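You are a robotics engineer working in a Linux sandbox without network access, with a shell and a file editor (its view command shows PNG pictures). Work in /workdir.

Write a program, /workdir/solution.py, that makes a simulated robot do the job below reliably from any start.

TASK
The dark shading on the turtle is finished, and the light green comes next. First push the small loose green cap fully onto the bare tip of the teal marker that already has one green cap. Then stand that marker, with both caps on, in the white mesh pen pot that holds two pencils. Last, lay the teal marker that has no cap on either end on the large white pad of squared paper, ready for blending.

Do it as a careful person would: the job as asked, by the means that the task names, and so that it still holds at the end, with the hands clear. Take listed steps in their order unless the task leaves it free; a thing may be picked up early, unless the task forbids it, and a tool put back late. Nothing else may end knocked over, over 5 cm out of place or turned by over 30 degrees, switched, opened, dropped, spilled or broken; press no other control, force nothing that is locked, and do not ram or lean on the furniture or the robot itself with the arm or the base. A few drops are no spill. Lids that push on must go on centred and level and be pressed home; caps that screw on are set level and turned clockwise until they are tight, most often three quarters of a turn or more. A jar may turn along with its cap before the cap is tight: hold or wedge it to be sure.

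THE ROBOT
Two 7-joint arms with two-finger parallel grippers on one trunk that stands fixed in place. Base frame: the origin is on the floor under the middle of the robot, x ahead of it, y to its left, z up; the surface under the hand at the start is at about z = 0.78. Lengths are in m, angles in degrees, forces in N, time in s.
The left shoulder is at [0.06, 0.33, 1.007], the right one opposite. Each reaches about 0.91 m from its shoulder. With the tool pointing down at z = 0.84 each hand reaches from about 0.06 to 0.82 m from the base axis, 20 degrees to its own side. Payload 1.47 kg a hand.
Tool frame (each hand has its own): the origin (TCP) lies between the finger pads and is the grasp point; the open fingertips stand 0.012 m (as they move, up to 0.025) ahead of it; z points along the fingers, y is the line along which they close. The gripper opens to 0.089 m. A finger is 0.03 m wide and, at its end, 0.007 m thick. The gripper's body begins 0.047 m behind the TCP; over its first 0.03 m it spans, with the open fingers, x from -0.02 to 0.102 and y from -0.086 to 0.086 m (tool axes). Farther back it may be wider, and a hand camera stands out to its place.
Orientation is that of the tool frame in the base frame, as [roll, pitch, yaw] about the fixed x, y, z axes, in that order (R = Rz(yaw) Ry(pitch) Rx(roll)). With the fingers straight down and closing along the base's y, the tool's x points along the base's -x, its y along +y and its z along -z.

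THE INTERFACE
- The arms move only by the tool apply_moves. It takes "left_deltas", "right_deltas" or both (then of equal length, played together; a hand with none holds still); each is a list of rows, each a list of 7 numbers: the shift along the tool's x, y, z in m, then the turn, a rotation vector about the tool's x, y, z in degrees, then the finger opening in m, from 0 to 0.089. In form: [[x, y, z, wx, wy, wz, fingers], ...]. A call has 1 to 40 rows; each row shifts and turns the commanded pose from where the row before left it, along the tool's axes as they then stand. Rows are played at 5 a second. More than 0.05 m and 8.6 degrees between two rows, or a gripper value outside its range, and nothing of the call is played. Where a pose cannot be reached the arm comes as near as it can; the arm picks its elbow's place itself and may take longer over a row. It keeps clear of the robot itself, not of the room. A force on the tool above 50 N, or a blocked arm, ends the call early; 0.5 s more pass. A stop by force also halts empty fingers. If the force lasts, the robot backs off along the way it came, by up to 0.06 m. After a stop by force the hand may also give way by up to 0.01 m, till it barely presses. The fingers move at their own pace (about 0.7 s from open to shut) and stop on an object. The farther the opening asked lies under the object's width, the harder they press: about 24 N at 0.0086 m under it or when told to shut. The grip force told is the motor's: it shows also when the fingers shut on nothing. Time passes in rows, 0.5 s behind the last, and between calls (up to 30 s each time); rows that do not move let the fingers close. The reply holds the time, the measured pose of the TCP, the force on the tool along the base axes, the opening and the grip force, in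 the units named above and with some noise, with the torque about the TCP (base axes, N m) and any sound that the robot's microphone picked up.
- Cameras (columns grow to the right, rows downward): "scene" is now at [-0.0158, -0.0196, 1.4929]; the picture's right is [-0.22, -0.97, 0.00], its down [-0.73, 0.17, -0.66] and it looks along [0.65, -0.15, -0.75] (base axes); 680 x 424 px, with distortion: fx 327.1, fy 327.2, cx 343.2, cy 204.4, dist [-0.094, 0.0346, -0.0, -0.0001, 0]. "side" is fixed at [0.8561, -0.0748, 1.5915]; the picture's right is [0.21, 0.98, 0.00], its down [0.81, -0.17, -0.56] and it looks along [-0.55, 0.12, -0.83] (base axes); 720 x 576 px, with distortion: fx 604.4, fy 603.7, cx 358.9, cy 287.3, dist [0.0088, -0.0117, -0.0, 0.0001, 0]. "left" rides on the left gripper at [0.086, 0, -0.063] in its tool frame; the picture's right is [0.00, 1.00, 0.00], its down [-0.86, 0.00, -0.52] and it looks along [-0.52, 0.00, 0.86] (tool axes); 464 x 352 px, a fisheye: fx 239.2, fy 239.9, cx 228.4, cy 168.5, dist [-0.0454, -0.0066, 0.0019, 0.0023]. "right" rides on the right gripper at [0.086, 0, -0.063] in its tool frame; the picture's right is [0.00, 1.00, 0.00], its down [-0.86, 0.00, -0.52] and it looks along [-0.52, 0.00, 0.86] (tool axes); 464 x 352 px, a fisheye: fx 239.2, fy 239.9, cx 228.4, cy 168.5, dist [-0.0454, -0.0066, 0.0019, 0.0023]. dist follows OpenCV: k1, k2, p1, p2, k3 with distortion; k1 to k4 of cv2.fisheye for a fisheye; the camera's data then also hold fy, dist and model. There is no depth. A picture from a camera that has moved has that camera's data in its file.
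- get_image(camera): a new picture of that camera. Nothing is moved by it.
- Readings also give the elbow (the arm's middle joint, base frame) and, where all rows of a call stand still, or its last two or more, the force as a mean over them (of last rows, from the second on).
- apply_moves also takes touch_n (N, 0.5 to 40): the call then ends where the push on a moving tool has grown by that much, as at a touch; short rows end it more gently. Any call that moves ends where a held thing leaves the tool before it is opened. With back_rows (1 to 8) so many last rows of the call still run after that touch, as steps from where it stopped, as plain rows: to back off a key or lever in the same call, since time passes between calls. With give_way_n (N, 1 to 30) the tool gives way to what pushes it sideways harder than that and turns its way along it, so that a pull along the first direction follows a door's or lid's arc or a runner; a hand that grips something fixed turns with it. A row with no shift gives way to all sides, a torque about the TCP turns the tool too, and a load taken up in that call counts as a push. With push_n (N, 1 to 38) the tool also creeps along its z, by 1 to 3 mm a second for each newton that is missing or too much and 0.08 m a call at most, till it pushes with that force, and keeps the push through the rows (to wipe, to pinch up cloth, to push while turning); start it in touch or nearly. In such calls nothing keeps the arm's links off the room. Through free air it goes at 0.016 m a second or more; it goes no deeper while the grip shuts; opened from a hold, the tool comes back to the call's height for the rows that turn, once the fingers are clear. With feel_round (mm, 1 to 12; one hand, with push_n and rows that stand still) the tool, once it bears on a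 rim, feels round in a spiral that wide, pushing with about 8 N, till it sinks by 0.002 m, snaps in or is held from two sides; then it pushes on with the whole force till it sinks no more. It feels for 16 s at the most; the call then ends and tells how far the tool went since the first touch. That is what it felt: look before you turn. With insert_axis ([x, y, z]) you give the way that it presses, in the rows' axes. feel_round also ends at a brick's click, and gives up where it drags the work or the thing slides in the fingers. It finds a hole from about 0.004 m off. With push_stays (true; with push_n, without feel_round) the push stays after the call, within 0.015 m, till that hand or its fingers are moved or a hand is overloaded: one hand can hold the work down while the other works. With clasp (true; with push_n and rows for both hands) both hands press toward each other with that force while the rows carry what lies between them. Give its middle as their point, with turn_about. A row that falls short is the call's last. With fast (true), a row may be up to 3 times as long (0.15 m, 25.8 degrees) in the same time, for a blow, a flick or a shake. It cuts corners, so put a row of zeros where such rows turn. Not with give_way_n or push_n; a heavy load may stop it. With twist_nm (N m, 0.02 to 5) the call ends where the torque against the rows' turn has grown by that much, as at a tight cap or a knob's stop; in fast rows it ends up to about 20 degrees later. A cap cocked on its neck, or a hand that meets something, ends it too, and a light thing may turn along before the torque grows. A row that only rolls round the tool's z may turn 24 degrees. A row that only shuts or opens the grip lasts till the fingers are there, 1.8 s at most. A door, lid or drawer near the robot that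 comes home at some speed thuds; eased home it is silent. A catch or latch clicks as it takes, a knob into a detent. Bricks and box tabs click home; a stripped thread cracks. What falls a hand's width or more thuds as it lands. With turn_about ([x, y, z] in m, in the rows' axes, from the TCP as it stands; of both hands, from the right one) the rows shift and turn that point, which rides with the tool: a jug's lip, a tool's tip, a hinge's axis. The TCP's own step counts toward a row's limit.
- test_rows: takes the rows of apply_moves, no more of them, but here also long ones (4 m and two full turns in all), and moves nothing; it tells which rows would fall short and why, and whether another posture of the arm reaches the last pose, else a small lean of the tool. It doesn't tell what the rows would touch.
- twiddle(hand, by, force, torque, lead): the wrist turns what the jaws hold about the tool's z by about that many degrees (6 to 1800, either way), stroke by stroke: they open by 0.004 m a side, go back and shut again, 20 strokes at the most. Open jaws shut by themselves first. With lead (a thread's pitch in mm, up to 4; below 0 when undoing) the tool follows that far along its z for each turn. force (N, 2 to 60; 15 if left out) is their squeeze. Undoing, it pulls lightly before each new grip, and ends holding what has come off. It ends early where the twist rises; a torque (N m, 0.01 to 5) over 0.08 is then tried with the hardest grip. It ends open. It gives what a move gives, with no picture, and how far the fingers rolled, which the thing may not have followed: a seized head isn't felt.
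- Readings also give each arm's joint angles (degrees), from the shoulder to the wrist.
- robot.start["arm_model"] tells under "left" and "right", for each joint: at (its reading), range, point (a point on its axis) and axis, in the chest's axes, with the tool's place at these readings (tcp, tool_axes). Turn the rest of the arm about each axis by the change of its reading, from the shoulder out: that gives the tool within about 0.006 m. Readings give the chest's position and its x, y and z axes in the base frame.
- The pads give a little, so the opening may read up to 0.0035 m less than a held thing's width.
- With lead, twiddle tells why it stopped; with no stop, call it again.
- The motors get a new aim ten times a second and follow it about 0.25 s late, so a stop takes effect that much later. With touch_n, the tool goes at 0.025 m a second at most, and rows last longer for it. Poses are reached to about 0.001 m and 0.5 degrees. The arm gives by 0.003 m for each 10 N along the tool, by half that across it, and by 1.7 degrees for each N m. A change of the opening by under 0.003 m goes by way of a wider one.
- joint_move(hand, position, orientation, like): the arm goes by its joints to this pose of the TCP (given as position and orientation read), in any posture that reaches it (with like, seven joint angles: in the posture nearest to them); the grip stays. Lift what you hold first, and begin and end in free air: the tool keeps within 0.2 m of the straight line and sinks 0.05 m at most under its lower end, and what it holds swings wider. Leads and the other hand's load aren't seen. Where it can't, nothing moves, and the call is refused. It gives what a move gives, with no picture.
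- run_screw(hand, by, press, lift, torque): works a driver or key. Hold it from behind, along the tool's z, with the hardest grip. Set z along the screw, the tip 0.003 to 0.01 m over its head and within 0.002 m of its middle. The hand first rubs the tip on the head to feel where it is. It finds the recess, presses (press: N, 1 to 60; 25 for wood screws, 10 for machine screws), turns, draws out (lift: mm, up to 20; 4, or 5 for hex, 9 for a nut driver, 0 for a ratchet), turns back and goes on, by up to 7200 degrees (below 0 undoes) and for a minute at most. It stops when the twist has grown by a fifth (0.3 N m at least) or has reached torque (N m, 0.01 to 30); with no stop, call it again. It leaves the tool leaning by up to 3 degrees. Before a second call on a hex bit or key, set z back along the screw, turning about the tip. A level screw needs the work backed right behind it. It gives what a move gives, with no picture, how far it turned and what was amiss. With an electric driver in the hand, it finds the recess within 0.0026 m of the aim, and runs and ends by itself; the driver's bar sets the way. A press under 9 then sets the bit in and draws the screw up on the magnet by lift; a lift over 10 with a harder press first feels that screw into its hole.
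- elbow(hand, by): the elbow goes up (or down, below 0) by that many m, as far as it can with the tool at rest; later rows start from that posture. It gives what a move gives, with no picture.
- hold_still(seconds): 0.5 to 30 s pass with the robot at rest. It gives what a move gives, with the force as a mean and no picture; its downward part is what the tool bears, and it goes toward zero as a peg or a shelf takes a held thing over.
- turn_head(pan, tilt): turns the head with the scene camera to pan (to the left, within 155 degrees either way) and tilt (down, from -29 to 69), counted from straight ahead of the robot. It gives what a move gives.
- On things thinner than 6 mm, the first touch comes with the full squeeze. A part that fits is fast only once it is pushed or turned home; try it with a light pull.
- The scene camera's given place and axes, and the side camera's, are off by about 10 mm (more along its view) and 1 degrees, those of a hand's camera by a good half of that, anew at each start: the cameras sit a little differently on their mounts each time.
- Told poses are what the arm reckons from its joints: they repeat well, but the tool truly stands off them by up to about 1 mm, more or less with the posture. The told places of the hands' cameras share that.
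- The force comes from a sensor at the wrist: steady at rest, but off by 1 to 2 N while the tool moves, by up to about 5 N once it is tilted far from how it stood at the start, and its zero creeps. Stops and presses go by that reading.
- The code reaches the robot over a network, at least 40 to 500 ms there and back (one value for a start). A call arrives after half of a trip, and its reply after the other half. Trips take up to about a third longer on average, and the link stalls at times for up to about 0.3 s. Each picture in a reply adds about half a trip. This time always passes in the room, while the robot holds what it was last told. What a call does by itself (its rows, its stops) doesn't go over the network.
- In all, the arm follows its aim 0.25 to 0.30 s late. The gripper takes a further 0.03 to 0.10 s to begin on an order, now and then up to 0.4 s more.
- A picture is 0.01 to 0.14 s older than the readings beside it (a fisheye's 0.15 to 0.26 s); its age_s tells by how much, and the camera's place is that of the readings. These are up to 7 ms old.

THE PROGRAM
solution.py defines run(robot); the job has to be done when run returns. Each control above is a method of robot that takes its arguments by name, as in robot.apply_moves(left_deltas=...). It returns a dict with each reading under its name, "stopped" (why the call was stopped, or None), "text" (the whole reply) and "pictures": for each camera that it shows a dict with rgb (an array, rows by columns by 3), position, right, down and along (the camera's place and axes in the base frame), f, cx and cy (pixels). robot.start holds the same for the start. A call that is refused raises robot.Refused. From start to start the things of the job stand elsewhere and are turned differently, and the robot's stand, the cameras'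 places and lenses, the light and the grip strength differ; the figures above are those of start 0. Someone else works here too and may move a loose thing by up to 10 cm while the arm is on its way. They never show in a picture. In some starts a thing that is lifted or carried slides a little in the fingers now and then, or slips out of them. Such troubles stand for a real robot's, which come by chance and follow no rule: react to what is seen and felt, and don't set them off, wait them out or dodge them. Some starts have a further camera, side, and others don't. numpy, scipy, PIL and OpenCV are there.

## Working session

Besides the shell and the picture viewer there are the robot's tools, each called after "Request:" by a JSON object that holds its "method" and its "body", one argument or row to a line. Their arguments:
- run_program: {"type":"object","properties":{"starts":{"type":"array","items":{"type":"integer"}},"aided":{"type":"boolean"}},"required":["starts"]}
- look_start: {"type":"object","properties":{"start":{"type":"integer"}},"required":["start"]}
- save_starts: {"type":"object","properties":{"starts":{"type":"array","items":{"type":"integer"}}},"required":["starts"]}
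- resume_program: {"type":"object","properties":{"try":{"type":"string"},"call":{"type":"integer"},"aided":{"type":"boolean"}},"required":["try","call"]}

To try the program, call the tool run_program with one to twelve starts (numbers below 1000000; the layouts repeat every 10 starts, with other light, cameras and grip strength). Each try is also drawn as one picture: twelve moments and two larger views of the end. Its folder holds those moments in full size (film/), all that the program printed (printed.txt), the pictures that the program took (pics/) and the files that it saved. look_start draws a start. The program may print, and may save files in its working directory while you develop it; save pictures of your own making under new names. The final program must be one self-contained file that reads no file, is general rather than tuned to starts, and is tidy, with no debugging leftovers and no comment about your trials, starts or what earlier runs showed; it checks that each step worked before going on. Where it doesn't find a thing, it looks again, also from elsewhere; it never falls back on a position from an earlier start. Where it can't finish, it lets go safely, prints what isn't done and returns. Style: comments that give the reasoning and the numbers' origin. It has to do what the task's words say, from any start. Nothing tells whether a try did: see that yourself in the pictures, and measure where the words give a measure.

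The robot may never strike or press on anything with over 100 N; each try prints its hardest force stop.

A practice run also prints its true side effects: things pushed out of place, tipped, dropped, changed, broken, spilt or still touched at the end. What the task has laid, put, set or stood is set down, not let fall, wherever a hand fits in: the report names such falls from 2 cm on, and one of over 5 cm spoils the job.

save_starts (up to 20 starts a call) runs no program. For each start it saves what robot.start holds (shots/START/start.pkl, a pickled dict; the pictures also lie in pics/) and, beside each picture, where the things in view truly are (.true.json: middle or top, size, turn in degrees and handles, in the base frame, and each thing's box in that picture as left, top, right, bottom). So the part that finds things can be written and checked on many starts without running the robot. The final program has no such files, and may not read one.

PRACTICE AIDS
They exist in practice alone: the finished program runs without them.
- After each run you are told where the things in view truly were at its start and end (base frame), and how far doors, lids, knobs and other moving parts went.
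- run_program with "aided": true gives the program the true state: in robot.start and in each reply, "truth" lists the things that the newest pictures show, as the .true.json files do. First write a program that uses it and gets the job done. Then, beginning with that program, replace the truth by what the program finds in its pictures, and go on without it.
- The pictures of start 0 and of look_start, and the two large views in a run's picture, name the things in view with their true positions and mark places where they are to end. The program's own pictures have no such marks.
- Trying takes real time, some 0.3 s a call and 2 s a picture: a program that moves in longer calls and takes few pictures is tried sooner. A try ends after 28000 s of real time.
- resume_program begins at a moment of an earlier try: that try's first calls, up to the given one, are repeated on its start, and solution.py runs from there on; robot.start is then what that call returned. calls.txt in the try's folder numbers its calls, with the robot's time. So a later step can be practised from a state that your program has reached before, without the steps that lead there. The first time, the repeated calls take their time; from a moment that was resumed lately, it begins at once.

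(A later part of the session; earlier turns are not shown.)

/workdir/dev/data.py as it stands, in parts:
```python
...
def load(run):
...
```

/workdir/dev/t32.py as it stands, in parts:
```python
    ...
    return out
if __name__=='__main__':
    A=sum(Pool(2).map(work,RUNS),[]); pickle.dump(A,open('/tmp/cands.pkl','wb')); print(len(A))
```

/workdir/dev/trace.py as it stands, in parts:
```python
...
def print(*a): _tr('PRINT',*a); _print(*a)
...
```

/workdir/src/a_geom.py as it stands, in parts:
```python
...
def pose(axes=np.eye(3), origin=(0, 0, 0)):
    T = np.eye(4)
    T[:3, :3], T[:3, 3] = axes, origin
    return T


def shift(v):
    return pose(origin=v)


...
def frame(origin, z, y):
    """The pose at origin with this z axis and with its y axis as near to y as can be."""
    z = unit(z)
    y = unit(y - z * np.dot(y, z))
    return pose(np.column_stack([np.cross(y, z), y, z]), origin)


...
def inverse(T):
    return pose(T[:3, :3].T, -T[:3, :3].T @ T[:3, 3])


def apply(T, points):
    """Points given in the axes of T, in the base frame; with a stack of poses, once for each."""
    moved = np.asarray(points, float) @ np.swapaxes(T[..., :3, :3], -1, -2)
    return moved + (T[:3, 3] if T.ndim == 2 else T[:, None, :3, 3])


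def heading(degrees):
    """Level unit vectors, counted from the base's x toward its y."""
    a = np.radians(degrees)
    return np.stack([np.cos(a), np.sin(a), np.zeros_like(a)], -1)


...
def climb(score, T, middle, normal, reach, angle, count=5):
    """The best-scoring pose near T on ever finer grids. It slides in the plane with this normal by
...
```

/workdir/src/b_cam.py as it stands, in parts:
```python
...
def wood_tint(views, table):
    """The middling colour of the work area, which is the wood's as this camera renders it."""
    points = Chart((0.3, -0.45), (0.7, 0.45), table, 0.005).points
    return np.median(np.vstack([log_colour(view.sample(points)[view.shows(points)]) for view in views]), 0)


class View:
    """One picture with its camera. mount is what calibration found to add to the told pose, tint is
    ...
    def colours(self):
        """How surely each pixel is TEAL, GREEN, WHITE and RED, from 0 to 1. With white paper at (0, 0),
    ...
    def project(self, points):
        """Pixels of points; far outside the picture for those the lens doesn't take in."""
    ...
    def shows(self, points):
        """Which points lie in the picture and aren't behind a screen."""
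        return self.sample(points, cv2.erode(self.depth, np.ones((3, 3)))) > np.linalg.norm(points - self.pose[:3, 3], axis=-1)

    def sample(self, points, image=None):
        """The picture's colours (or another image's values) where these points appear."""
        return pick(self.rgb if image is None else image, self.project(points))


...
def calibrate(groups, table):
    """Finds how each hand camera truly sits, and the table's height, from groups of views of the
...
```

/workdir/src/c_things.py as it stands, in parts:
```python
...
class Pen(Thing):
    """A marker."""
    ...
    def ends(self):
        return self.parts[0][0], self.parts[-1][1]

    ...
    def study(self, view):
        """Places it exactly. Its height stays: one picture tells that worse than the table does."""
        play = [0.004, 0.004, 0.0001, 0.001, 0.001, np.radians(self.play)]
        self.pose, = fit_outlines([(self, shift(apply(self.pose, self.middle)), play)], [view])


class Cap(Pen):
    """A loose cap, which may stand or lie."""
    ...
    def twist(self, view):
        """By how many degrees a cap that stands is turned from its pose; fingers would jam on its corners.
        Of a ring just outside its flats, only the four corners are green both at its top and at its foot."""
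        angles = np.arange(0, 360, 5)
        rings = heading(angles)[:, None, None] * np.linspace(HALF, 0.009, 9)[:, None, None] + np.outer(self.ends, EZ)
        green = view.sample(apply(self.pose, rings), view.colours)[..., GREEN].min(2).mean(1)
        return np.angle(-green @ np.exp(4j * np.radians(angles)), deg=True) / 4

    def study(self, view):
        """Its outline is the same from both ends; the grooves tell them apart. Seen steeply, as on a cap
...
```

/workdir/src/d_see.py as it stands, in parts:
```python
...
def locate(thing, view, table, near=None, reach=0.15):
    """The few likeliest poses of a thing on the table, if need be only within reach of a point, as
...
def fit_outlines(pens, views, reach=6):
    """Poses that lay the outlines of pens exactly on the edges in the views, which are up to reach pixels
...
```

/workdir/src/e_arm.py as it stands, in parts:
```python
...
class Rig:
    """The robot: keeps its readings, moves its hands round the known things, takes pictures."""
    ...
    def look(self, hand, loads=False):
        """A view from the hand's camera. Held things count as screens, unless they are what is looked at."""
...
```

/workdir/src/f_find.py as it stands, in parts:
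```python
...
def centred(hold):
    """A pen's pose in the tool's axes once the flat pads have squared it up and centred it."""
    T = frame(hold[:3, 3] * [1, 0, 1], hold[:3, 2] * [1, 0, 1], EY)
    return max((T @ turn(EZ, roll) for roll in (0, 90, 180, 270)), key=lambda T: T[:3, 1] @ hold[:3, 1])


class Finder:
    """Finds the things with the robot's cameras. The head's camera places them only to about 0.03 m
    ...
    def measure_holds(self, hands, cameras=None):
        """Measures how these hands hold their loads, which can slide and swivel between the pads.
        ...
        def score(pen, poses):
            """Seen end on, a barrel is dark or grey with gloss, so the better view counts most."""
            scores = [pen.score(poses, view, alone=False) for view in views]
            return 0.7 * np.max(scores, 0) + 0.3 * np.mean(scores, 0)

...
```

View /tmp/m.png

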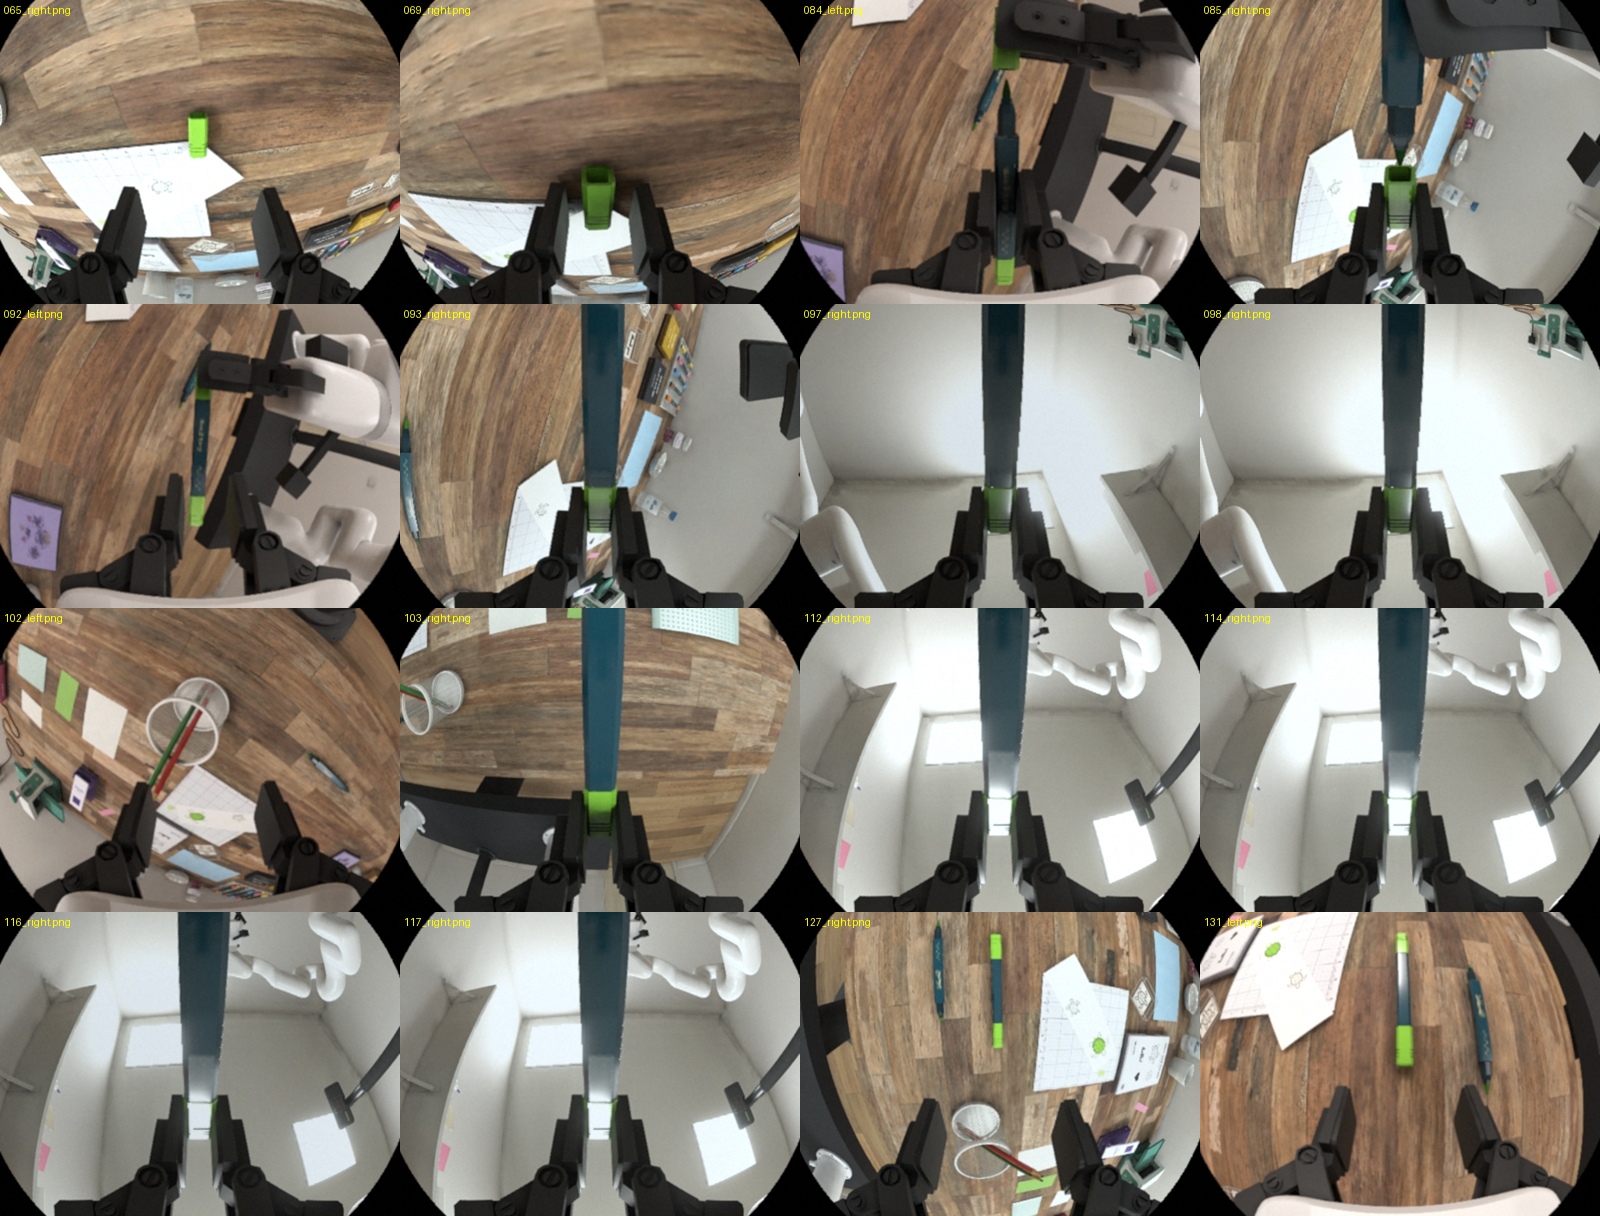

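```bash
cd /workdir && cat > dev/t51.py <<'E'
import sys,glob,json,os,pickle,numpy as np
from PIL import Image
sys.path.insert(0,'/workdir'); import solution as S
run='025_start3398'
def pic(f):
    j=json.load(open(f[:-4]+'.json')); j['rgb']=np.array(Image.open(f).convert('RGB')); return j
fs=sorted(glob.glob(f'/workdir/runs/{run}/pics/*.png'))
P=lambda k:pic(f'/workdir/runs/{run}/pics/{k}.png')
groups=[[S.View(pic(f)) for f in fs if f.endswith(h+'.png') and not os.path.basename(f).startswith('000')][:4] for h in('left','right')]
mounts,table,agreed=S.calibrate(groups,0.78)
st=pickle.load(open('/workdir/shots/8/start.pkl','rb'))
class R:
    start=st; pics={}
    def get_image(camera): return {'pictures':{camera:R.pics[camera]}}
rig=S.Rig(R,[]); F=S.Finder(rig); L,Rt=rig.hands
cam=S.inverse(L.pose)@S.View(st['pictures']['left']).told
for h,m,g in zip(rig.hands,mounts,groups): h.mount,h.tint=m,S.wood_tint(g,table)
def at(k):
    h=L if 'left' in k else Rt; R.pics[h.name]=P(k); h.pose=S.View(R.pics[h.name]).told@S.inverse(cam)
m=S.Pen('m',S.FINE_CAP+S.BARREL+S.CAP_PARTS)
at('092_left'); at('093_right'); L.width=0.025; Rt.width=0.012
def show(k,ok):
    H=Rt.hold; far=S.apply(H,[0,0,m.ends[0]]); d=-H[:3,2]
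    print(k,ok,'lean %.1f'%np.degrees(np.arctan2(d[2],d[0])),'far',(far*1000).round(1),'tool z',Rt.pose[:3,2].round(2),'score %.2f'%m.score((Rt.pose@H)[None],rig.look(Rt,True),alone=False)[0])
for lean in (5,20):
    a=np.radians(lean); d=np.array([np.cos(a),0,np.sin(a)])
    at('092_left'); at('093_right')
    Rt.load=m; Rt.hold=S.frame(np.array([0,0,0.02])+d*0.024,-d,S.EY)
    show('both',F.measure_holds([Rt],rig.hands)); show('both',F.measure_holds([Rt],rig.hands))
    L.pose=L.rest
    for k in ('097_right','103_right','112_right','114_right'):
        at(k); show(k,F.measure_holds([Rt]))
E
python dev/t51.py
```

```text
both True lean -3.1 far [148.7  -0.4  12. ] tool z [ 0.71  0.29 -0.64] score 0.72
both True lean -3.1 far [148.8  -0.4  11.9] tool z [ 0.71  0.29 -0.64] score 0.72
097_right True lean -13.9 far [165.6   0.6 -32.7] tool z [ 0.11 -0.99  0.05] score 0.27
103_right True lean -15.8 far [161.7   2.7 -33.2] tool z [ 0.   -0.01 -1.  ] score 0.55
112_right False lean -15.8 far [161.7   2.7 -33.2] tool z [-0.11  0.95  0.3 ] score 0.01
114_right False lean -15.8 far [161.7   2.7 -33.2] tool z [-0.11  0.95  0.3 ] score 0.01
both True lean -3.1 far [148.8  -0.4  12. ] tool z [ 0.71  0.29 -0.64] score 0.72
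both True lean -3.1 far [148.8  -0.4  11.9] tool z [ 0.71  0.29 -0.64] score 0.72
097_right True lean -14.1 far [165.5   0.5 -33.3] tool z [ 0.11 -0.99  0.05] score 0.27
103_right True lean -16.4 far [162.6   2.8 -36. ] tool z [ 0.   -0.01 -1.  ] score 0.53
112_right False lean -16.4 far [162.6   2.8 -36. ] tool z [-0.11  0.95  0.3 ] score 0.00
114_right False lean -16.4 far [162.6   2.8 -36. ] tool z [-0.11  0.95  0.3 ] score 0.00
```

```bash
cd /workdir && ls dev/rec | tr '\n' ' '; echo; for t in 43 44 45; do echo "--- t$t"; head -30 dev/t$t.py | cut -c1-220; done
```

```text
014_start3.pkl 015_start10.pkl 015_start11.pkl 015_start12.pkl 015_start14.pkl 015_start15.pkl 015_start16.pkl 015_start17.pkl 015_start18.pkl 015_start19.pkl 017_start23.pkl 017_start30.pkl 017_start32.pkl 017_start46.pkl 019_start100.pkl 019_start101.pkl 019_start102.pkl 019_start103.pkl 019_start104.pkl 019_start105.pkl 019_start106.pkl 019_start107.pkl 019_start108.pkl 019_start109.pkl 020_start110.pkl 020_start113.pkl 020_start116.pkl 020_start117.pkl 020_start118.pkl 020_start126.pkl 021_start118.pkl 021_start128.pkl 021_start138.pkl 021_start148.pkl 
--- t43
import sys,pickle,glob,numpy as np,importlib.util
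spec=importlib.util.spec_from_file_location('solution','/workdir/dev/sol_019.py'); S=importlib.util.module_from_spec(spec); sys.modules['solution']=S; spec.loader.exec_module(S)
CAP={0:(.42,-.08),1:(.47,-.03),2:(.52,-.03),3:(.47,.02),4:(.52,-.03),5:(.42,-.03),6:(.47,-.03),7:(.42,-.08),8:(.52,-.08),9:(.42,-.08)}
out=[]
for f in sorted(glob.glob('rec/*.pkl')):
    c=np.array([*CAP[int(f[:-4].split('start')[1])%10],0.7975]); 
    for r in pickle.load(open(f,'rb')):
        if any(h['load']=='C' for h in r['hands'].values()): break
        if r['caller'] not in('find_again','look_over'): continue
        v=S.View(r['pic'],r['mount'],r['tint'],r['screens'])
        if not v.shows(c[None])[0] or np.linalg.norm(v.pose[:2,3]-c[:2])>0.2: continue
        cap=S.Cap('c'); o=S.locate(cap,v,r['table'],c,0.02)
        if not o or o[0][0]<0.68 or o[0][2][2,2]<0.9: continue
        cap.pose=o[0][2]; S.Pen.study(cap,v); out.append((f[4:-4],r['i'],r['pic'],r['mount'],r['tint'],r['screens'],cap.pose))
pickle.dump(out,open('caps.pkl','wb')); print(len(out))
--- t44
import sys,pickle,glob,numpy as np,importlib.util
spec=importlib.util.spec_from_file_location('solution','/workdir/dev/sol_019.py'); S=importlib.util.module_from_spec(spec); sys.modules['solution']=S; spec.loader.exec_module(S)
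D=[(n,i,S.View(p,m,t,s),T) for n,i,p,m,t,s,T in pickle.load(open('caps.pkl','rb'))]
w=lambda a:(a+45)%90-45
dist=np.array([np.linalg.norm(v.pose[:3,3]-T[:3,3]) for _,_,v,T in D]); near=dist<0.23
def rep(name,e):
    e=np.abs(w(np.array(e))); print(name,*[f"| n{m.sum()} med {np.median(e[m]):.1f} p90 {np.percentile(e[m],90):.1f} max {e[m].max():.1f}" for m in(near,~near)])
rep('old',[np.degrees(np.arctan2(T[1,0],T[0,0])) for *_,T in D])
a=np.arange(0,360,5)
for name,radii,zs,mode in (('sum',(.0066,.009),(0,.035),'sum'),('min',(.0066,.009),(0,.035),'min'),('min wide',(.005,.010),(0,.035),'min'),('sum wide',(.005,.010),(0,.035),'sum'),('min gw',(.005,.010),(0,.035),'gw'),('mi
    e=[]
    for n,i,v,T in D:
        P=T[:3,3]+S.heading(a)[:,None,None]*np.linspace(*radii,9)[:,None,None]+np.outer(zs,S.EZ)
        C=v.sample(P,v.colours); g=C[...,S.GREEN].copy()
        if mode=='gw': g[...,1]=np.maximum(g[...,1],C[...,1,S.WHITE])
        g=(g.sum(2) if mode=='sum' else g.min(2)).mean(1)
        e.append(np.degrees(np.angle(-g@np.exp(4j*np.radians(a))))/4)
    rep(name,e); print('   worst',[(D[k][0],D[k][1],round(w(e[k]))) for k in np.argsort(-np.abs(w(np.array(e)))*near)[:4]])
--- t45
import sys,glob; sys.argv=['x','019']
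exec(open('replay.py').read().split('look=S.Rig.look')[0])
import cv2
b0=S.Job.places_on_pad; ims=[]
def pp(s):
    P,c=b0(s); mid=S.apply(S.inverse(s.pad.pose)@P[::8],[s.bare.middle])[:,0]; r=np.hypot(*mid[:,:2].T)*1e3
    if '108' in run or '104' in run: print(run,F.i,'card',None if s.pad.card is None else (np.round(s.pad.card[:2,3]*1e3),round(np.degrees(np.arctan2(s.pad.card[1,0],s.pad.card[0,0])))),'r',np.round(r[:40:4]),'c',np.roun
    return P,c
S.Job.places_on_pad=pp
for run in ('019_start104','019_start108'):
    L=pickle.load(open(f'/workdir/runs/{run}/log.pkl','rb')); F=Fake(L); S._L=S._Log(F)
    try: S.Job(S._L).carry_out()
    except End: pass
```

```bash
cd /workdir && cat > dev/t52.py <<'E'
"""Every recorded hold measurement: first-pass and search fits, and how far each moves the far end."""
import sys,glob,pickle,functools,itertools,numpy as np
sys.path.insert(0,'/workdir'); import solution as S
rows=[]
for f in sorted(glob.glob('/workdir/dev/rec/*.pkl'))[int(sys.argv[1])::2]:
    rec=pickle.load(open(f,'rb')); groups=[]
    for r in rec:
        if not r['loads']: continue
        if groups and groups[-1][-1]['i']==r['i']-1 and groups[-1][-1]['hand']!=r['hand']: groups[-1].append(r)
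        else: groups.append([r])
    for g in groups:
        views=[S.View(r['pic'],r['mount'],r['tint'],r['screens']) for r in g]
        hs=[h for n,h in g[0]['hands'].items() if h['load'] and (len(g)==2 or n==g[0]['hand'])]
        pens=[S.Cap('c') if h['load']=='C' else S.Pen('m',h['parts']) for h in hs]
        pads=[h['pose']@S.shift(S.EZ*0.015) for h in hs]; play=[0.003,0.0007,0.003,0.005,0.06,0.005]
        def score(pen,poses):
            s=[pen.score(poses,v,alone=False) for v in views]; return 0.7*np.max(s,0)+0.3*np.mean(s,0)
        out=[]
        for search in (False,True):
            for h,pen,axes in zip(hs,pens,pads):
                pen.pose=h['pose']@S.centred(h['hold'])
                if search: pen.pose=S.climb(functools.partial(score,pen),pen.pose,S.apply(S.inverse(pen.pose),axes[:3,3]),axes[:3,1],0.016,30,13)[1]
            poses=S.fit_outlines([(p,a,play) for p,a in zip(pens,pads)],views,8 if search else 25)
            fit=min(score(p,T[None])[0] for p,T in zip(pens,poses))
            mv=max(np.linalg.norm(S.apply(T,np.outer(p.ends,S.EZ))-S.apply(h['pose']@h['hold'],np.outer(p.ends,S.EZ)),axis=1).max() for p,T,h in zip(pens,poses,hs))
            out+=[fit,mv*1000]
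            if fit>0.45 and not search: out+=[np.nan]*2; break
        rows.append((f.split('/')[-1][:-4],g[0]['i'],len(g),''.join(h['load'] for h in hs),len(hs[0]['parts']),round(abs(hs[0]['hold'][0,2]),2),*out))
pickle.dump(rows,open(f'/tmp/holds{sys.argv[1]}.pkl','wb'))
E
(OMP_NUM_THREADS=1 python dev/t52.py 0 & OMP_NUM_THREADS=1 python dev/t52.py 1; wait); python - <<'E'
import pickle,numpy as np
R=pickle.load(open('/tmp/holds0.pkl','rb'))+pickle.load(open('/tmp/holds1.pkl','rb'))
print(len(R))
import collections
G=collections.defaultdict(list)
for r in R: G[(r[2],r[3],r[4],r[5]>0.77)].append(r)
for k,v in sorted(G.items()):
    f=np.array([r[6] for r in v]); m=np.array([r[7] for r in v])
    print(k,len(v),'fit min %.2f p10 %.2f med %.2f'%(f.min(),np.percentile(f,10),np.median(f)),'move med %.1f max %.1f'%(np.median(m),m.max()))
for r in R:
    if r[6]<=0.45: print(r[:6],np.round(r[6:],2))
E
```

```text
220
(1, 'B', 7, np.True_) 28 fit min 0.72 p10 0.75 med 0.81 move med 2.5 max 5.4
(1, 'C', 1, np.False_) 1 fit min 0.94 p10 0.94 med 0.94 move med 4.8 max 4.8
(1, 'M', 3, np.False_) 38 fit min 0.32 p10 0.36 med 0.56 move med 2.8 max 26.8
(1, 'M', 3, np.True_) 27 fit min 0.19 p10 0.58 med 0.62 move med 1.4 max 18.2
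(1, 'M', 5, np.True_) 1 fit min 0.77 p10 0.77 med 0.77 move med 8.0 max 8.0
(2, 'M', 3, np.False_) 27 fit min 0.68 p10 0.72 med 0.80 move med 2.7 max 7.9
(2, 'M', 3, np.True_) 3 fit min 0.79 p10 0.80 med 0.84 move med 0.7 max 3.4
(2, 'MC', 5, np.True_) 95 fit min 0.53 p10 0.63 med 0.72 move med 2.0 max 11.1
('015_start18', 116, 1, 'M', 3, np.float64(0.27)) [0.36 4.88 0.37 6.03]
('015_start18', 118, 1, 'M', 3, np.float64(0.27)) [0.36 4.42 0.36 5.35]
('015_start18', 120, 1, 'M', 3, np.float64(0.27)) [ 0.39  4.08  0.35 14.3 ]
('015_start18', 122, 1, 'M', 3, np.float64(0.27)) [0.34 4.25 0.35 5.58]
('020_start118', 65, 1, 'M', 3, np.float64(0.71)) [ 0.43 14.38  0.51 14.55]
('021_start118', 66, 1, 'M', 3, np.float64(0.77)) [ 0.36 12.03  0.49  3.66]
('021_start138', 75, 1, 'M', 3, np.float64(0.5)) [ 0.43 12.59  0.45 16.41]
('021_start148', 175, 1, 'M', 3, np.float64(0.98)) [ 0.19  1.69  0.38 93.05]
('021_start148', 182, 1, 'M', 3, np.float64(0.68)) [ 0.32 23.22  0.42 31.04]
```

```bash
cd /workdir && python - <<'E'
import pickle,numpy as np,collections
R=pickle.load(open('/tmp/holds0.pkl','rb'))+pickle.load(open('/tmp/holds1.pkl','rb'))
G=collections.defaultdict(list)
for r in sorted(R):
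    if r[3]=='M' and r[4]==3: G[r[0]].append(f"{r[2]}c/{np.degrees(np.arccos(r[5])):.0f}°:{r[6]:.2f},{r[7]:.0f}")
for k,v in G.items(): print(k,' '.join(v))
E
```

```text
014_start3 2c/87°:0.91,3 1c/89°:0.74,1
015_start11 2c/89°:0.77,3 1c/89°:0.71,1
015_start12 2c/86°:0.76,8 1c/89°:0.55,4
015_start14 2c/27°:0.89,1 1c/28°:0.65,1 1c/27°:0.66,0 1c/27°:0.65,1 1c/27°:0.67,2 1c/26°:0.68,1 1c/26°:0.66,1 1c/26°:0.67,2 1c/27°:0.63,1 1c/28°:0.65,1 1c/28°:0.63,1 1c/28°:0.60,0 1c/28°:0.61,1 1c/28°:0.58,2 1c/27°:0.62,8 1c/31°:0.60,8 1c/27°:0.62,7 1c/30°:0.60,6 1c/28°:0.72,6 1c/26°:0.73,18 1c/16°:0.60,3 1c/16°:0.57,1 1c/16°:0.58,2 1c/14°:0.58,1 1c/14°:0.57,1
015_start15 2c/89°:0.88,3 1c/89°:0.55,2
015_start16 2c/89°:0.75,1 1c/89°:0.57,2
015_start17 2c/88°:0.72,5 1c/90°:0.76,4
015_start18 2c/76°:0.79,2 1c/74°:0.36,5 1c/74°:0.36,4 1c/74°:0.39,4 1c/74°:0.34,4 1c/74°:0.50,3
015_start19 2c/88°:0.73,5 1c/89°:0.78,1
017_start46 2c/89°:0.75,3 1c/90°:0.54,1
019_start100 2c/89°:0.84,1 1c/89°:0.63,2
019_start101 2c/89°:0.85,2 1c/89°:0.66,1
019_start102 2c/88°:0.80,7 1c/85°:0.74,2
019_start103 2c/89°:0.80,2 1c/89°:0.64,3
019_start104 2c/90°:0.87,3 1c/89°:0.62,4
019_start105 2c/90°:0.85,4 1c/88°:0.57,2
019_start106 2c/89°:0.78,3 1c/90°:0.57,1
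019_start107 2c/89°:0.86,1 1c/89°:0.69,1
019_start108 2c/89°:0.85,2 1c/90°:0.69,3
019_start109 2c/90°:0.80,1 1c/90°:0.56,3
020_start110 2c/89°:0.83,2 1c/90°:0.63,2
020_start113 2c/89°:0.76,2 1c/89°:0.56,2
020_start116 2c/90°:0.88,1 1c/90°:0.56,2
020_start117 2c/89°:0.85,3 1c/89°:0.64,4
020_start118 2c/48°:0.68,8 1c/45°:0.43,14
020_start126 2c/89°:0.89,2 1c/89°:0.57,3
021_start118 2c/54°:0.79,3 1c/55°:0.50,12 1c/40°:0.36,12 1c/40°:0.49,3 1c/40°:0.48,3 1c/40°:0.48,3
021_start128 2c/35°:0.84,3 1c/34°:0.68,0 1c/34°:0.62,1
021_start138 2c/53°:0.72,2 1c/54°:0.51,9 1c/58°:0.53,27 1c/60°:0.43,13
021_start148 2c/11°:0.79,1 1c/11°:0.19,2 1c/47°:0.32,23
```

```bash
cd /workdir && cat dev/trace.py | cut -c1-240 | head -70; grep -n -i "hold" runs/021_start148/trace.txt | tail -8 | cut -c1-260
```

```text
# development only: a trace of what the program saw, beside the truth where a run is aided
import pickle as _pk, time as _time, traceback as _tb
def tdir(t,off=90):
    e=np.radians(90-t['tilt']); return heading(t['yaw']+off)*np.cos(e)+EZ*np.sin(e)
def true_poses(truth):
    T={}
    for t in truth or []:
        if 'centre' in t: T.setdefault(t['name'],[]).append(t)
    out={}
    for k,nm in (('M','dark green marker'),('B','light green marker')):
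        if nm in T:
            t=T[nm][0]; c=np.array(t['centre']); a=tdir(t)
            if k=='M' and 'dark green fine tip cap' in T and abs(t['tilt']-90)>1: a=unit(c-T['dark green fine tip cap'][0]['centre'])
            if abs(c[2]-0.786)<0.0006: c[2]=0.7865
            out[k]=frame(c+a*0.0298,a,np.cross(EZ,a) if abs(a[2])<0.99 else heading(t['yaw']))
    if 'dark green brush tip cap' in T:
        t=T['dark green brush tip cap'][0]; a=tdir(t); out['C']=frame(np.array(t['centre'])-a*0.0175+EZ*0.0005*(t['tilt']==0),a,heading(t['yaw']) if abs(a[2])>0.9 else np.cross(EZ,a))
    if 'pen pot' in T: out['pot']=shift([*T['pen pot'][0]['centre'][:2],0.78])
    if len(T.get('pencil',[]))==2:
        out['pencils']=[]
        for p in T['pencil']:
            d=tdir(dict(yaw=p['yaw'],tilt=90-p['tilt']),0); c=np.array(p['centre']); out['pencils'].append((c-d*0.086,c+d*0.086))
    if 'grid paper pad' in T: t=T['grid paper pad'][0]; out['pad']=shift([*t['centre'][:2],0.784])@turn(EZ,t['yaw'])
    if 'turtle card strip' in T and 'corners' in T['turtle card strip'][0]:
        K=np.array(T['turtle card strip'][0]['corners']); e=max((K[1]-K[0],K[2]-K[1]),key=np.linalg.norm); out['card']=frame(K.mean(0),EZ,np.cross(EZ,e))
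    return out

class _Log:
    def __init__(s,r):
        s._r=r; s.start=r.start; s.Refused=r.Refused; s.items=[('start',{},r.start)]; s.t=0; s.true=true_poses(r.start.get('truth')); s.known=dict(s.true); s.lines=[]
    def __getattr__(s,n):
        f=getattr(s._r,n)
        def g(**kw):
            rep=f(**kw); s.items.append((n,kw,rep)); s.t=rep.get('time_s',s.t)
            if n=='get_image': s.true=true_poses(rep.get('truth')); s.known.update(s.true)
            elif n!='elbow' and (rep.get('heard') or (rep.get('stopped') and 'touch_n' not in kw) or 'out of reach' in rep.get('text','')):
                tx=rep.get('text',''); _tr('!!',rep.get('heard',''),(rep.get('stopped') or '')[:90] if 'touch_n' not in kw else '',tx[tx.find('out of reach'):].split('\n')[0][:160] if 'out of reach' in tx else '')
            return rep
        return g
_L=None
def _tr(*a): _L.lines.append(f"{len(_L.items)-1} t{_L.t:.0f} "+' '.join(str(x) for x in a))
def _key(th): return 'pot' if isinstance(th,Pot) else 'pad' if isinstance(th,Pad) else 'C' if isinstance(th,Cap) else 'B' if 'without' in th.name else 'M'
def _mm(v,d=1): return str(np.round(np.asarray(v)*1e3,d).tolist()).replace(' ','')
def _err(th):
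    k=_key(th)
    if k not in _L.true or th.pose is None: return ''
    T=_L.true[k]; a=np.degrees(np.arccos(np.clip(T[:3,2]@th.pose[:3,2],-1,1)))
    return f"err{_mm(apply(th.pose,th.middle)-apply(T,th.middle))} {a:.0f}deg"
def _wrap(cls,name,after):
    f=getattr(cls,name)
    def g(self,*a,**k):
        t=_time.process_time()
        try: r=f(self,*a,**k)
        except Mishap as m:
            if cls is not Job: _tr('x',name,m)
            raise
        after(self,r,_time.process_time()-t,*a,**k); return r
    setattr(cls,name,g)
_loc=locate; _last={}
def locate(thing,*a,**k):
    r=_loc(thing,*a,**k); _last[_key(thing)]=[(round(float(x[0]),2),round(float(x[1]),2)) for x in r[:2]]; return r
_wrap(Finder,'sight',lambda s,r,t,th,v,near=None:_tr('sight',_key(th),r,str(_last[_key(th)]).replace(' ',''),_mm(apply(th.pose,th.middle),0) if r else ('TRUE '+_mm(_L.true[_key(th)][:3,3],0) if _key(th) in _L.true else ''),_err(th) if r els
_wrap(Finder,'likenesses',lambda s,r,t,th,v:_tr('clue',_key(th),_last[_key(th)],[_mm(x[:2],0) for x in r[:2]],'true',_mm(apply(_L.known[_key(th)],th.middle)[:2],0) if _key(th) in _L.known else ''))
_wrap(Finder,'still_there',lambda s,r,t,*a:None if r else _tr('still_there',r))
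_wrap(Finder,'stands_in',lambda s,r,t,m,p:_tr('stands_in',r,_err(m)))
_wrap(Finder,'lies_on',lambda s,r,t,m,p:_tr('lies_on',r,_mm(apply(inverse(p.pose)@m.pose,np.outer(m.ends,EZ)),0)))
_wrap(Finder,'get_ready',lambda s,r,t:_tr('ready',round(s.rig.table,4),f'cpu{t:.1f}'))
_ch=Finder.measure_holds
59:124 t259 hold  C slid[0.0,0.5,0.0] 0.0d err[-1.6,-3.8,-1.2] 50deg
78:157 t355 hold  M slid[0.4,0.7,-0.5] 2.5d err[-0.6,0.1,-0.1] 1deg C slid[0.3,0.4,-1.0] -1.3d err[-0.2,-1.8,-1.2] 1deg | miss[4.9,-0.3,60.2] 2.7d
79:160 t357 hold  M slid[0.2,-0.4,0.7] -0.2d err[-0.4,-0.3,-0.7] 1deg C slid[-0.9,-0.2,-0.5] 1.1d err[0.2,-0.4,-1.0] 0deg | miss[-1.6,-1.2,34.3] 0.7d
80:163 t359 hold  M slid[-0.2,-0.0,0.8] -0.4d err[-0.4,-0.3,-1.4] 0deg C slid[0.1,-0.1,-0.4] 0.2d err[-0.1,-1.3,-0.9] 0deg | miss[-1.6,0.4,35.4] 0.6d
84:170 t372 hold  M slid[0.3,0.5,-0.2] 0.0d err[-1.2,-0.5,-1.5] 0deg
86:175 t390 hold  M slid[-2.9,-0.6,-4.9] 37.5d err[3.6,-34.5,16.0] 37deg
91:182 t409 hold  M slid[-0.0,0.0,0.0] -0.0d err[4.4,-37.3,-7.5] 37deg
100:204 t465 hold  B slid[0.2,0.1,-0.2] 1.0d err[1.3,-0.9,-0.1] 1deg
```

```bash
cd /workdir && for r in runs/022_* runs/023_* runs/018_* runs/016_*; do [ -f $r/trace.txt ] && { echo "== $r"; grep -E "hold  M [^|]*$|pick|While" $r/trace.txt | cut -c1-130 | tail -7; }; done 2>/dev/null | head -120
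```

```text
== runs/022_start118
59 t136 hold  M slid[0.4,-0.2,-0.2] -2.0d err[-0.1,-0.1,-0.8] 0deg
62 t148 hold  M slid[-5.4,0.0,6.8] 1.9d err[1.1,-5.4,-4.6] 2deg
== runs/022_start128
56 t121 hold  M slid[-0.1,-0.3,0.8] -2.0d err[0.5,0.7,-0.3] 1deg
60 t135 hold  M slid[-4.0,-0.4,5.2] 1.7d err[-0.1,-4.4,-3.9] 2deg
== runs/022_start138
56 t111 hold  M slid[1.1,-0.4,-0.8] -2.5d err[-0.8,1.7,-0.4] 1deg
60 t124 hold  M slid[-1.9,0.3,2.6] -0.1d err[0.5,-2.5,-3.7] 0deg
== runs/022_start148
56 t114 hold  M slid[-0.8,0.7,-2.8] -0.4d err[-0.1,-1.1,0.9] 0deg
60 t127 hold  M slid[-1.9,-0.3,2.3] -1.0d err[0.7,-2.2,-2.9] 1deg
== runs/023_start58
56 t130 PRINT While capping the marker: the loose cap slipped out of the fingers.
72 t166 PRINT While capping the marker: the cap had to be put down to be taken another way.
105 t236 hold  M slid[0.6,-0.0,-0.1] 0.2d err[0.6,-0.8,-1.2] 0deg
108 t246 hold  M slid[-0.6,-0.1,0.9] 0.5d err[0.3,-1.6,-0.5] 1deg
115 t268 hold  M slid[0.1,0.3,0.5] 0.1d err[0.3,-2.2,-0.9] 1deg
== runs/023_start60
46 t103 PRINT While capping the marker: the cap had to be put down to be taken another way.
71 t149 hold  M slid[-0.8,-0.0,0.0] 2.4d err[-0.4,0.8,-1.5] 0deg
75 t160 hold  M slid[-0.4,-0.1,-0.9] 0.1d err[-0.9,0.4,-0.0] 1deg
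== runs/023_start61
46 t107 PRINT While capping the marker: the cap had to be put down to be taken another way.
71 t158 hold  M slid[-0.6,0.3,0.6] -0.2d err[-0.4,0.4,-1.8] 0deg
74 t167 hold  M slid[-2.3,-0.4,2.3] 0.7d err[-2.2,-0.2,-4.1] 1deg
== runs/023_start62
44 t98 PRINT While capping the marker: the cap had to be put down to be taken another way.
54 t118 PRINT While capping the marker: the loose cap slipped out of the fingers.
81 t208 PRINT While capping the marker: the cap had to be put down to be taken another way.
109 t267 hold  M slid[0.5,-0.3,0.1] 0.4d err[1.0,1.1,-0.2] 0deg
113 t280 hold  M slid[0.6,0.2,-2.3] -0.4d err[1.5,-0.1,-0.4] 1deg
118 t291 hold  M slid[-0.6,-0.0,0.2] 0.0d err[1.4,-0.6,0.1] 0deg
== runs/023_start64
50 t131 PRINT While capping the marker: the cap had to be put down to be taken another way.
78 t191 hold  M slid[-0.1,1.0,2.3] -1.3d err[0.1,1.4,-2.4] 1deg
81 t204 hold  M slid[-1.9,-0.9,2.2] 0.4d err[-1.5,-0.9,-4.7] 0deg
== runs/023_start65
46 t99 PRINT While capping the marker: the cap had to be put down to be taken another way.
71 t147 hold  M slid[-0.1,0.6,0.5] -0.3d err[0.7,0.2,-1.2] 1deg
74 t158 hold  M slid[-0.8,-0.4,0.4] -0.3d err[-0.8,0.8,-1.7] 0deg
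== runs/018_start31
46 t112 PRINT While capping the marker: the loose cap slipped out of the fingers.
79 t190 hold  M slid[-1.0,0.1,0.3] 0.0d err[0.4,-0.2,-0.0] 0deg
83 t203 hold  M slid[-1.0,-0.1,0.5] 0.2d err[0.2,-0.9,-0.5] 1deg
90 t225 hold  M slid[-0.1,-0.0,0.2] 0.1d err[0.2,-1.8,-0.0] 1deg
== runs/018_start42
66 t157 hold  M slid[0.3,-0.1,-0.3] -0.9d err[-0.3,-0.1,-1.3] 0deg
70 t174 PRINT While standing it in the pot: the marker with the green cap slipped out of the fingers.
87 t219 hold  M slid[-0.4,0.6,-0.3] -0.2d err[-0.4,-1.2,0.6] 0deg
93 t231 hold  M slid[-0.4,-0.2,-0.1] 0.2d err[-0.5,-0.8,0.1] 1deg
== runs/018_start44
42 t108 PRINT While capping the marker: the loose cap slipped out of the fingers.
72 t172 hold  M slid[-0.0,0.3,-0.1] 2.0d err[0.3,0.5,-0.8] 1deg
75 t186 hold  M slid[0.5,0.1,-0.8] -0.2d err[1.5,-0.6,-0.8] 0deg
84 t215 hold  M slid[-1.9,0.0,0.9] 0.6d err[0.7,0.7,0.0] 1deg
91 t242 hold  M slid[-0.5,0.1,1.0] 0.4d err[0.8,0.5,-0.1] 1deg
== runs/018_start48
59 t128 hold  M slid[-0.3,0.2,-0.1] -4.6d err[-1.1,0.9,-1.3] 0deg
64 t145 PRINT While standing it in the pot: the marker with the green cap slipped out of the fingers.
86 t194 hold  M slid[-1.2,0.0,-2.1] 1.0d err[0.3,1.6,-0.6] 1deg
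91 t202 hold  M slid[0.0,-0.4,-0.2] -0.0d err[0.5,2.0,-0.1] 1deg
== runs/018_start53
46 t92 PRINT While capping the marker: the marker with the green cap slipped out of the fingers.
74 t149 hold  M slid[-0.6,0.2,0.1] 0.4d err[-0.3,0.2,-0.9] 1deg
77 t159 hold  M slid[-0.9,0.0,-1.4] 0.2d err[-0.7,-0.6,0.2] 0deg
== runs/018_start59
51 t122 PRINT While capping the marker: the loose cap slipped out of the fingers.
81 t190 hold  M slid[0.2,0.1,1.1] 0.4d err[0.8,0.2,-0.7] 0deg
84 t203 hold  M slid[-0.2,0.1,0.3] -0.2d err[-2.1,-0.6,-0.5] 1deg
94 t232 hold  M slid[0.4,-0.2,0.4] -0.5d err[-2.0,-0.7,-0.3] 0deg
== runs/016_start10
43 t89 PRINT While capping the marker: the loose cap slipped out of the fingers.
55 t115 PRINT While capping the marker: the loose cap slipped out of the fingers.
88 t179 hold  M slid[-0.6,0.1,0.9] 0.2d err[-0.3,0.6,-1.6] 0deg
91 t189 hold  M slid[-0.4,0.2,0.9] 0.3d err[0.5,0.1,-1.8] 1deg
102 t214 hold  M slid[0.2,0.2,-0.3] -0.4d err[1.0,0.6,-2.2] 1deg
109 t233 hold  M slid[0.0,-0.1,-0.0] 0.0d err[0.3,0.2,-1.7] 0deg
== runs/016_start14
42 t102 PRINT While capping the marker: the marker with the green cap slipped out of the fingers.
66 t171 hold  M slid[1.2,0.0,-4.0] 1.7d err[-0.1,0.2,0.8] 1deg
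93 t247 PRINT While capping the marker: the fingers missed the loose cap.
121 t302 hold  M slid[-0.3,0.6,0.7] 0.0d err[-0.4,0.8,-1.0] 1deg
124 t316 hold  M slid[0.5,-0.7,-0.6] -0.1d err[-0.3,0.7,-0.9] 0deg
== runs/016_start21
45 t97 PRINT While capping the marker: the loose cap slipped out of the fingers.
77 t174 hold  M slid[-0.2,-0.5,-0.1] 0.4d err[0.1,-0.3,0.1] 1deg
80 t185 hold  M slid[-1.7,0.4,1.0] 0.7d err[1.1,-0.0,0.8] 1deg
88 t210 hold  M slid[1.6,-0.4,-1.5] -0.4d err[0.4,-1.1,-0.2] 1deg
== runs/016_start23
224 t545 PRINT While capping the marker: the left hand can't take the loose cap where it is.
241 t581 hold  M slid[-0.4,-0.2,-2.1] -0.3d err[1.8,0.6,2.6] 0deg
245 t591 PRINT While capping the marker: the left hand can't take the loose cap where it is.
262 t624 hold  M slid[-0.6,-0.4,-1.8] -0.5d err[1.2,0.2,2.7] 0deg
266 t634 PRINT While capping the marker: the left hand can't take the loose cap where it is.
283 t669 hold  M slid[0.3,-0.3,-2.6] -0.1d err[1.8,0.2,2.7] 0deg
287 t678 PRINT While capping the marker: the left hand can't take the loose cap where it is.
== runs/016_start28
58 t155 PRINT While capping the marker: the cap didn't snap on.
71 t171 hold  M slid[-1.1,0.5,1.0] 3.9d err[0.3,-0.2,-2.0] 0deg
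76 t184 PRINT While standing it in the pot: the marker with the green cap slipped out of the fingers.
98 t238 hold  M slid[-2.0,-0.3,-0.8] -0.1d err[2.1,-0.1,0.3] 179deg
105 t258 hold  M slid[-0.2,0.2,0.1] -0.1d err[1.9,0.5,0.4] 180deg
== runs/016_start29
48 t120 PRINT While capping the marker: the marker with the green cap slipped out of the fingers.
74 t163 hold  M slid[-0.6,0.1,0.4] -0.8d err[-0.9,0.5,-3.2] 0deg
77 t176 hold  M slid[-0.8,-0.6,1.8] -0.2d err[0.9,-1.8,-3.5] 1deg
```

```bash
cd /workdir && ls runs/025_start3409/pics/*right.png | xargs -n1 basename | tr '\n' ' '; cat > dev/t53.py <<'E'
import sys,glob,json,os,pickle,numpy as np,cv2
from PIL import Image, ImageDraw
sys.path.insert(0,'/workdir'); import solution as S
CAP={0:(.42,-.08),1:(.47,-.03),2:(.52,-.03),3:(.47,.02),4:(.52,-.03),5:(.42,-.03),6:(.47,-.03),7:(.42,-.08),8:(.52,-.08),9:(.42,-.08)}
def pic(f):
    j=json.load(open(f[:-4]+'.json')); j['rgb']=np.array(Image.open(f).convert('RGB')); return j
out=[]
for d in sorted(glob.glob('/workdir/runs/02[45]_*'))[int(sys.argv[1])::2]:
    fs=sorted(glob.glob(d+'/pics/*.png')); c=np.array([*CAP[int(d.split('start')[1])%10],0.7975])
    groups=[[S.View(pic(f)) for f in fs if f.endswith(h+'.png') and not os.path.basename(f).startswith('000')][:4] for h in('left','right')]
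    mounts,table,agreed=S.calibrate(groups,0.78); tints=[S.wood_tint(g,table) for g in groups]
    for f in fs:
        b=os.path.basename(f)
        if not 21<int(b[:3])<85 or 'scene' in b: continue
        k=int('right' in b); p=pic(f); v=S.View(p,mounts[k],tints[k])
        if not v.shows(c[None])[0] or np.linalg.norm(v.pose[:2,3]-c[:2])>0.2 or v.pose[2,3]<0.9: continue
        cap=S.Cap('c'); o=S.locate(cap,v,table,c,0.02)
        if not o or o[0][0]<0.5 or o[0][2][2,2]<0.9: continue
        cap.pose=o[0][2]; S.Pen.study(cap,v); out.append((os.path.basename(d),b[:3],p,mounts[k],tints[k],(),cap.pose))
pickle.dump(out,open(f'/workdir/dev/caps{sys.argv[1]}.pkl','wb')); print(len(out))
E
(OMP_NUM_THREADS=1 python dev/t53.py 0 & OMP_NUM_THREADS=1 python dev/t53.py 1; wait); cat > dev/t54.py <<'E'
import sys,pickle,numpy as np,cv2
sys.path.insert(0,'/workdir'); import solution as S
D=[(n,i,S.View(p,m,t,s),T) for f in('caps','caps0','caps1') for n,i,p,m,t,s,T in pickle.load(open(f'/workdir/dev/{f}.pkl','rb'))]
w=lambda a:(a+45)%90-45
near=np.array([np.linalg.norm(v.pose[:3,3]-T[:3,3]) for _,_,v,T in D])<0.23
def rep(name,e):
    e=np.abs(w(np.array(e))); print(name,*[f"| n{m.sum()} med {np.median(e[m]):.1f} p90 {np.percentile(e[m],90):.1f} max {e[m].max():.1f}" for m in(near,~near)],[(D[k][0][-4:],D[k][1],round(e[k])) for k in np.argsort(-e*near)[:5]]); return e
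if __name__=='__main__':
    e=[]
    for n,i,v,T in D:
        c=S.Cap('c'); c.pose=S.shift(T[:3,3]); e.append(c.twist(v))
    e=rep('now',e); ims=[]
    for k in np.argsort(-e*near)[:8]:
        v,T=D[k][2:]; p=v.project(S.apply(T,[[0,0,0.0175]]))[0].astype(int)
        ims.append(np.vstack([cv2.resize(a[p[1]-32:p[1]+32,p[0]-24:p[0]+24],None,fx=4,fy=4,interpolation=cv2.INTER_CUBIC) for a in(v.rgb[...,::-1],np.repeat(v.colours[...,1:2],3,2)*255)]))
    cv2.imwrite('/tmp/m.png',np.hstack(ims))
E
python dev/t54.py
```

```text
000_right.png 009_right.png 013_right.png 016_right.png 020_right.png 029_right.png 038_right.png 054_right.png 059_right.png 065_right.png 067_right.png 071_right.png 081_right.png 084_right.png 093_right.png 097_right.png 098_right.png 107_right.png 109_right.png 112_right.png 115_right.png 120_right.png 121_right.png 129_right.png 25
33
now | n59 med 2.1 p90 6.7 max 43.1 | n69 med 2.3 p90 6.6 max 37.8 [('3409', '054', 43), ('t209', '058', 40), ('rt46', 46, 31), ('t209', '045', 24), ('3409', '067', 9)][ WARN:0@2.034] global loadsave.cpp:1063 imwrite_ Unsupported depth image for selected encoder is fallbacked to CV_8U.
```

View /tmp/m.png

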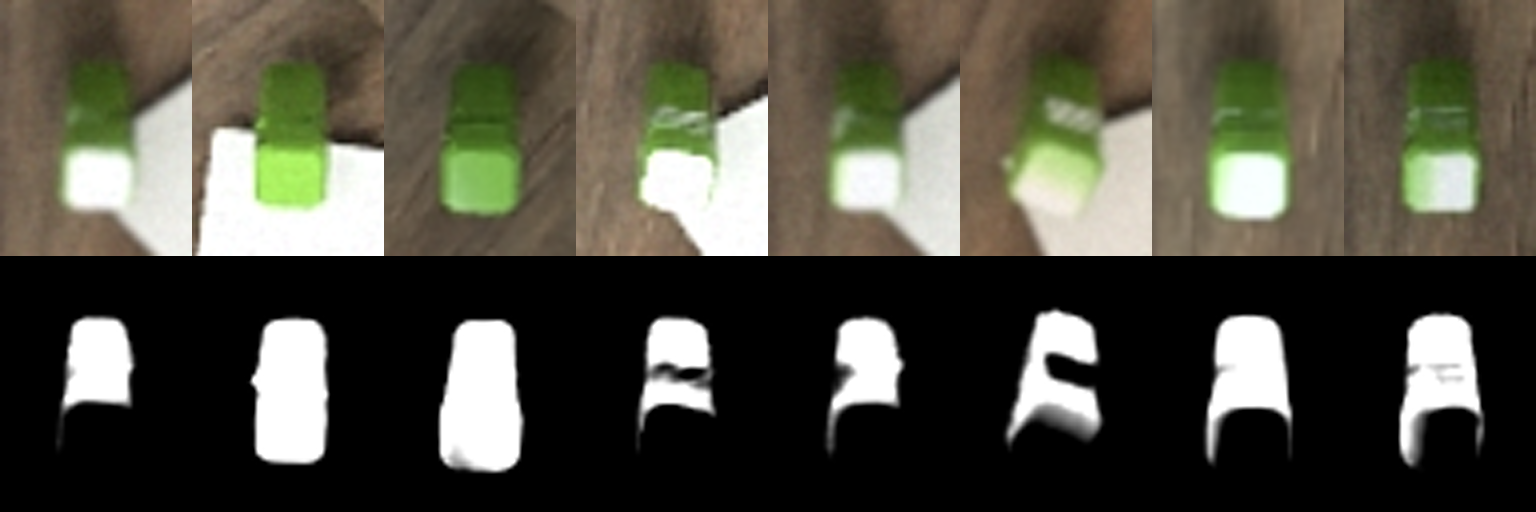

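```bash
cd /workdir/dev && cat > t55.py <<'E'
from t54 import *
def ph(v,T,wt):
    a=np.arange(0,360,5)
    rings=S.heading(a)[:,None,None]*np.linspace(S.HALF,0.009,9)[:,None,None]+np.outer([0,0.035],S.EZ)
    g=v.sample(T[:3,3]+rings,v.colours)[...,S.GREEN].min(2).mean(1)
    top=v.sample(T[:3,3]+S.heading(a)*0.004+S.EZ*0.035,v.colours)[...,S.GREEN].mean()
    return -g@np.exp(4j*np.radians(a))*(top+0.02 if wt else 1)
amp=np.array([abs(ph(v,T,0)) for *_,v,T in D]); print('amp near',np.percentile(amp[near],[0,10,50,90]).round(1),'far',np.percentile(amp[~near],[0,10,50,90]).round(1))
for k,(n,i,v,T) in enumerate(D):
    if n[-4:] in('3409','t209','rt46'): print(n,i,near[k],round(amp[k],1),round(np.angle(ph(v,T,0),deg=True)/4))
for wt in (0,1):
    e=[]
    for k,(n,i,v,T) in enumerate(D):
        prev=[d[2] for d in D[max(0,k-2):k+1] if d[0]==n]
        e.append(np.angle(sum(ph(u,T,wt) for u in prev),deg=True)/4)
    rep(f'pooled wt{wt}',e)
E
python t55.py
```

```text
amp near [0.2 1.9 5.1 7.5] far [1.2 2.4 3.9 5.1]
017_start46 24 False 5.6 -5
017_start46 35 True 5.4 -6
017_start46 44 False 5.5 33
017_start46 46 True 7.8 31
024_start209 026 False 1.2 -7
024_start209 028 False 2.9 -5
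024_start209 031 False 3.1 12
024_start209 045 True 0.7 24
024_start209 055 False 3.5 -38
024_start209 058 True 6.3 -40
025_start3409 029 False 2.2 -2
025_start3409 038 False 1.9 2
025_start3409 054 True 0.2 43
025_start3409 065 False 1.8 1
025_start3409 067 True 0.4 -9
pooled wt0 | n59 med 2.0 p90 5.1 max 40.1 | n69 med 2.3 p90 6.9 max 40.1 [('t209', '058', 40), ('rt46', 46, 27), ('3409', '054', 18), ('3409', '067', 6), ('rt32', 41, 6)]
pooled wt1 | n59 med 2.0 p90 6.0 max 39.5 | n69 med 2.3 p90 6.9 max 39.8 [('t209', '058', 40), ('rt46', 46, 27), ('3409', '067', 21), ('3409', '054', 17), ('t104', 33, 13)]
```

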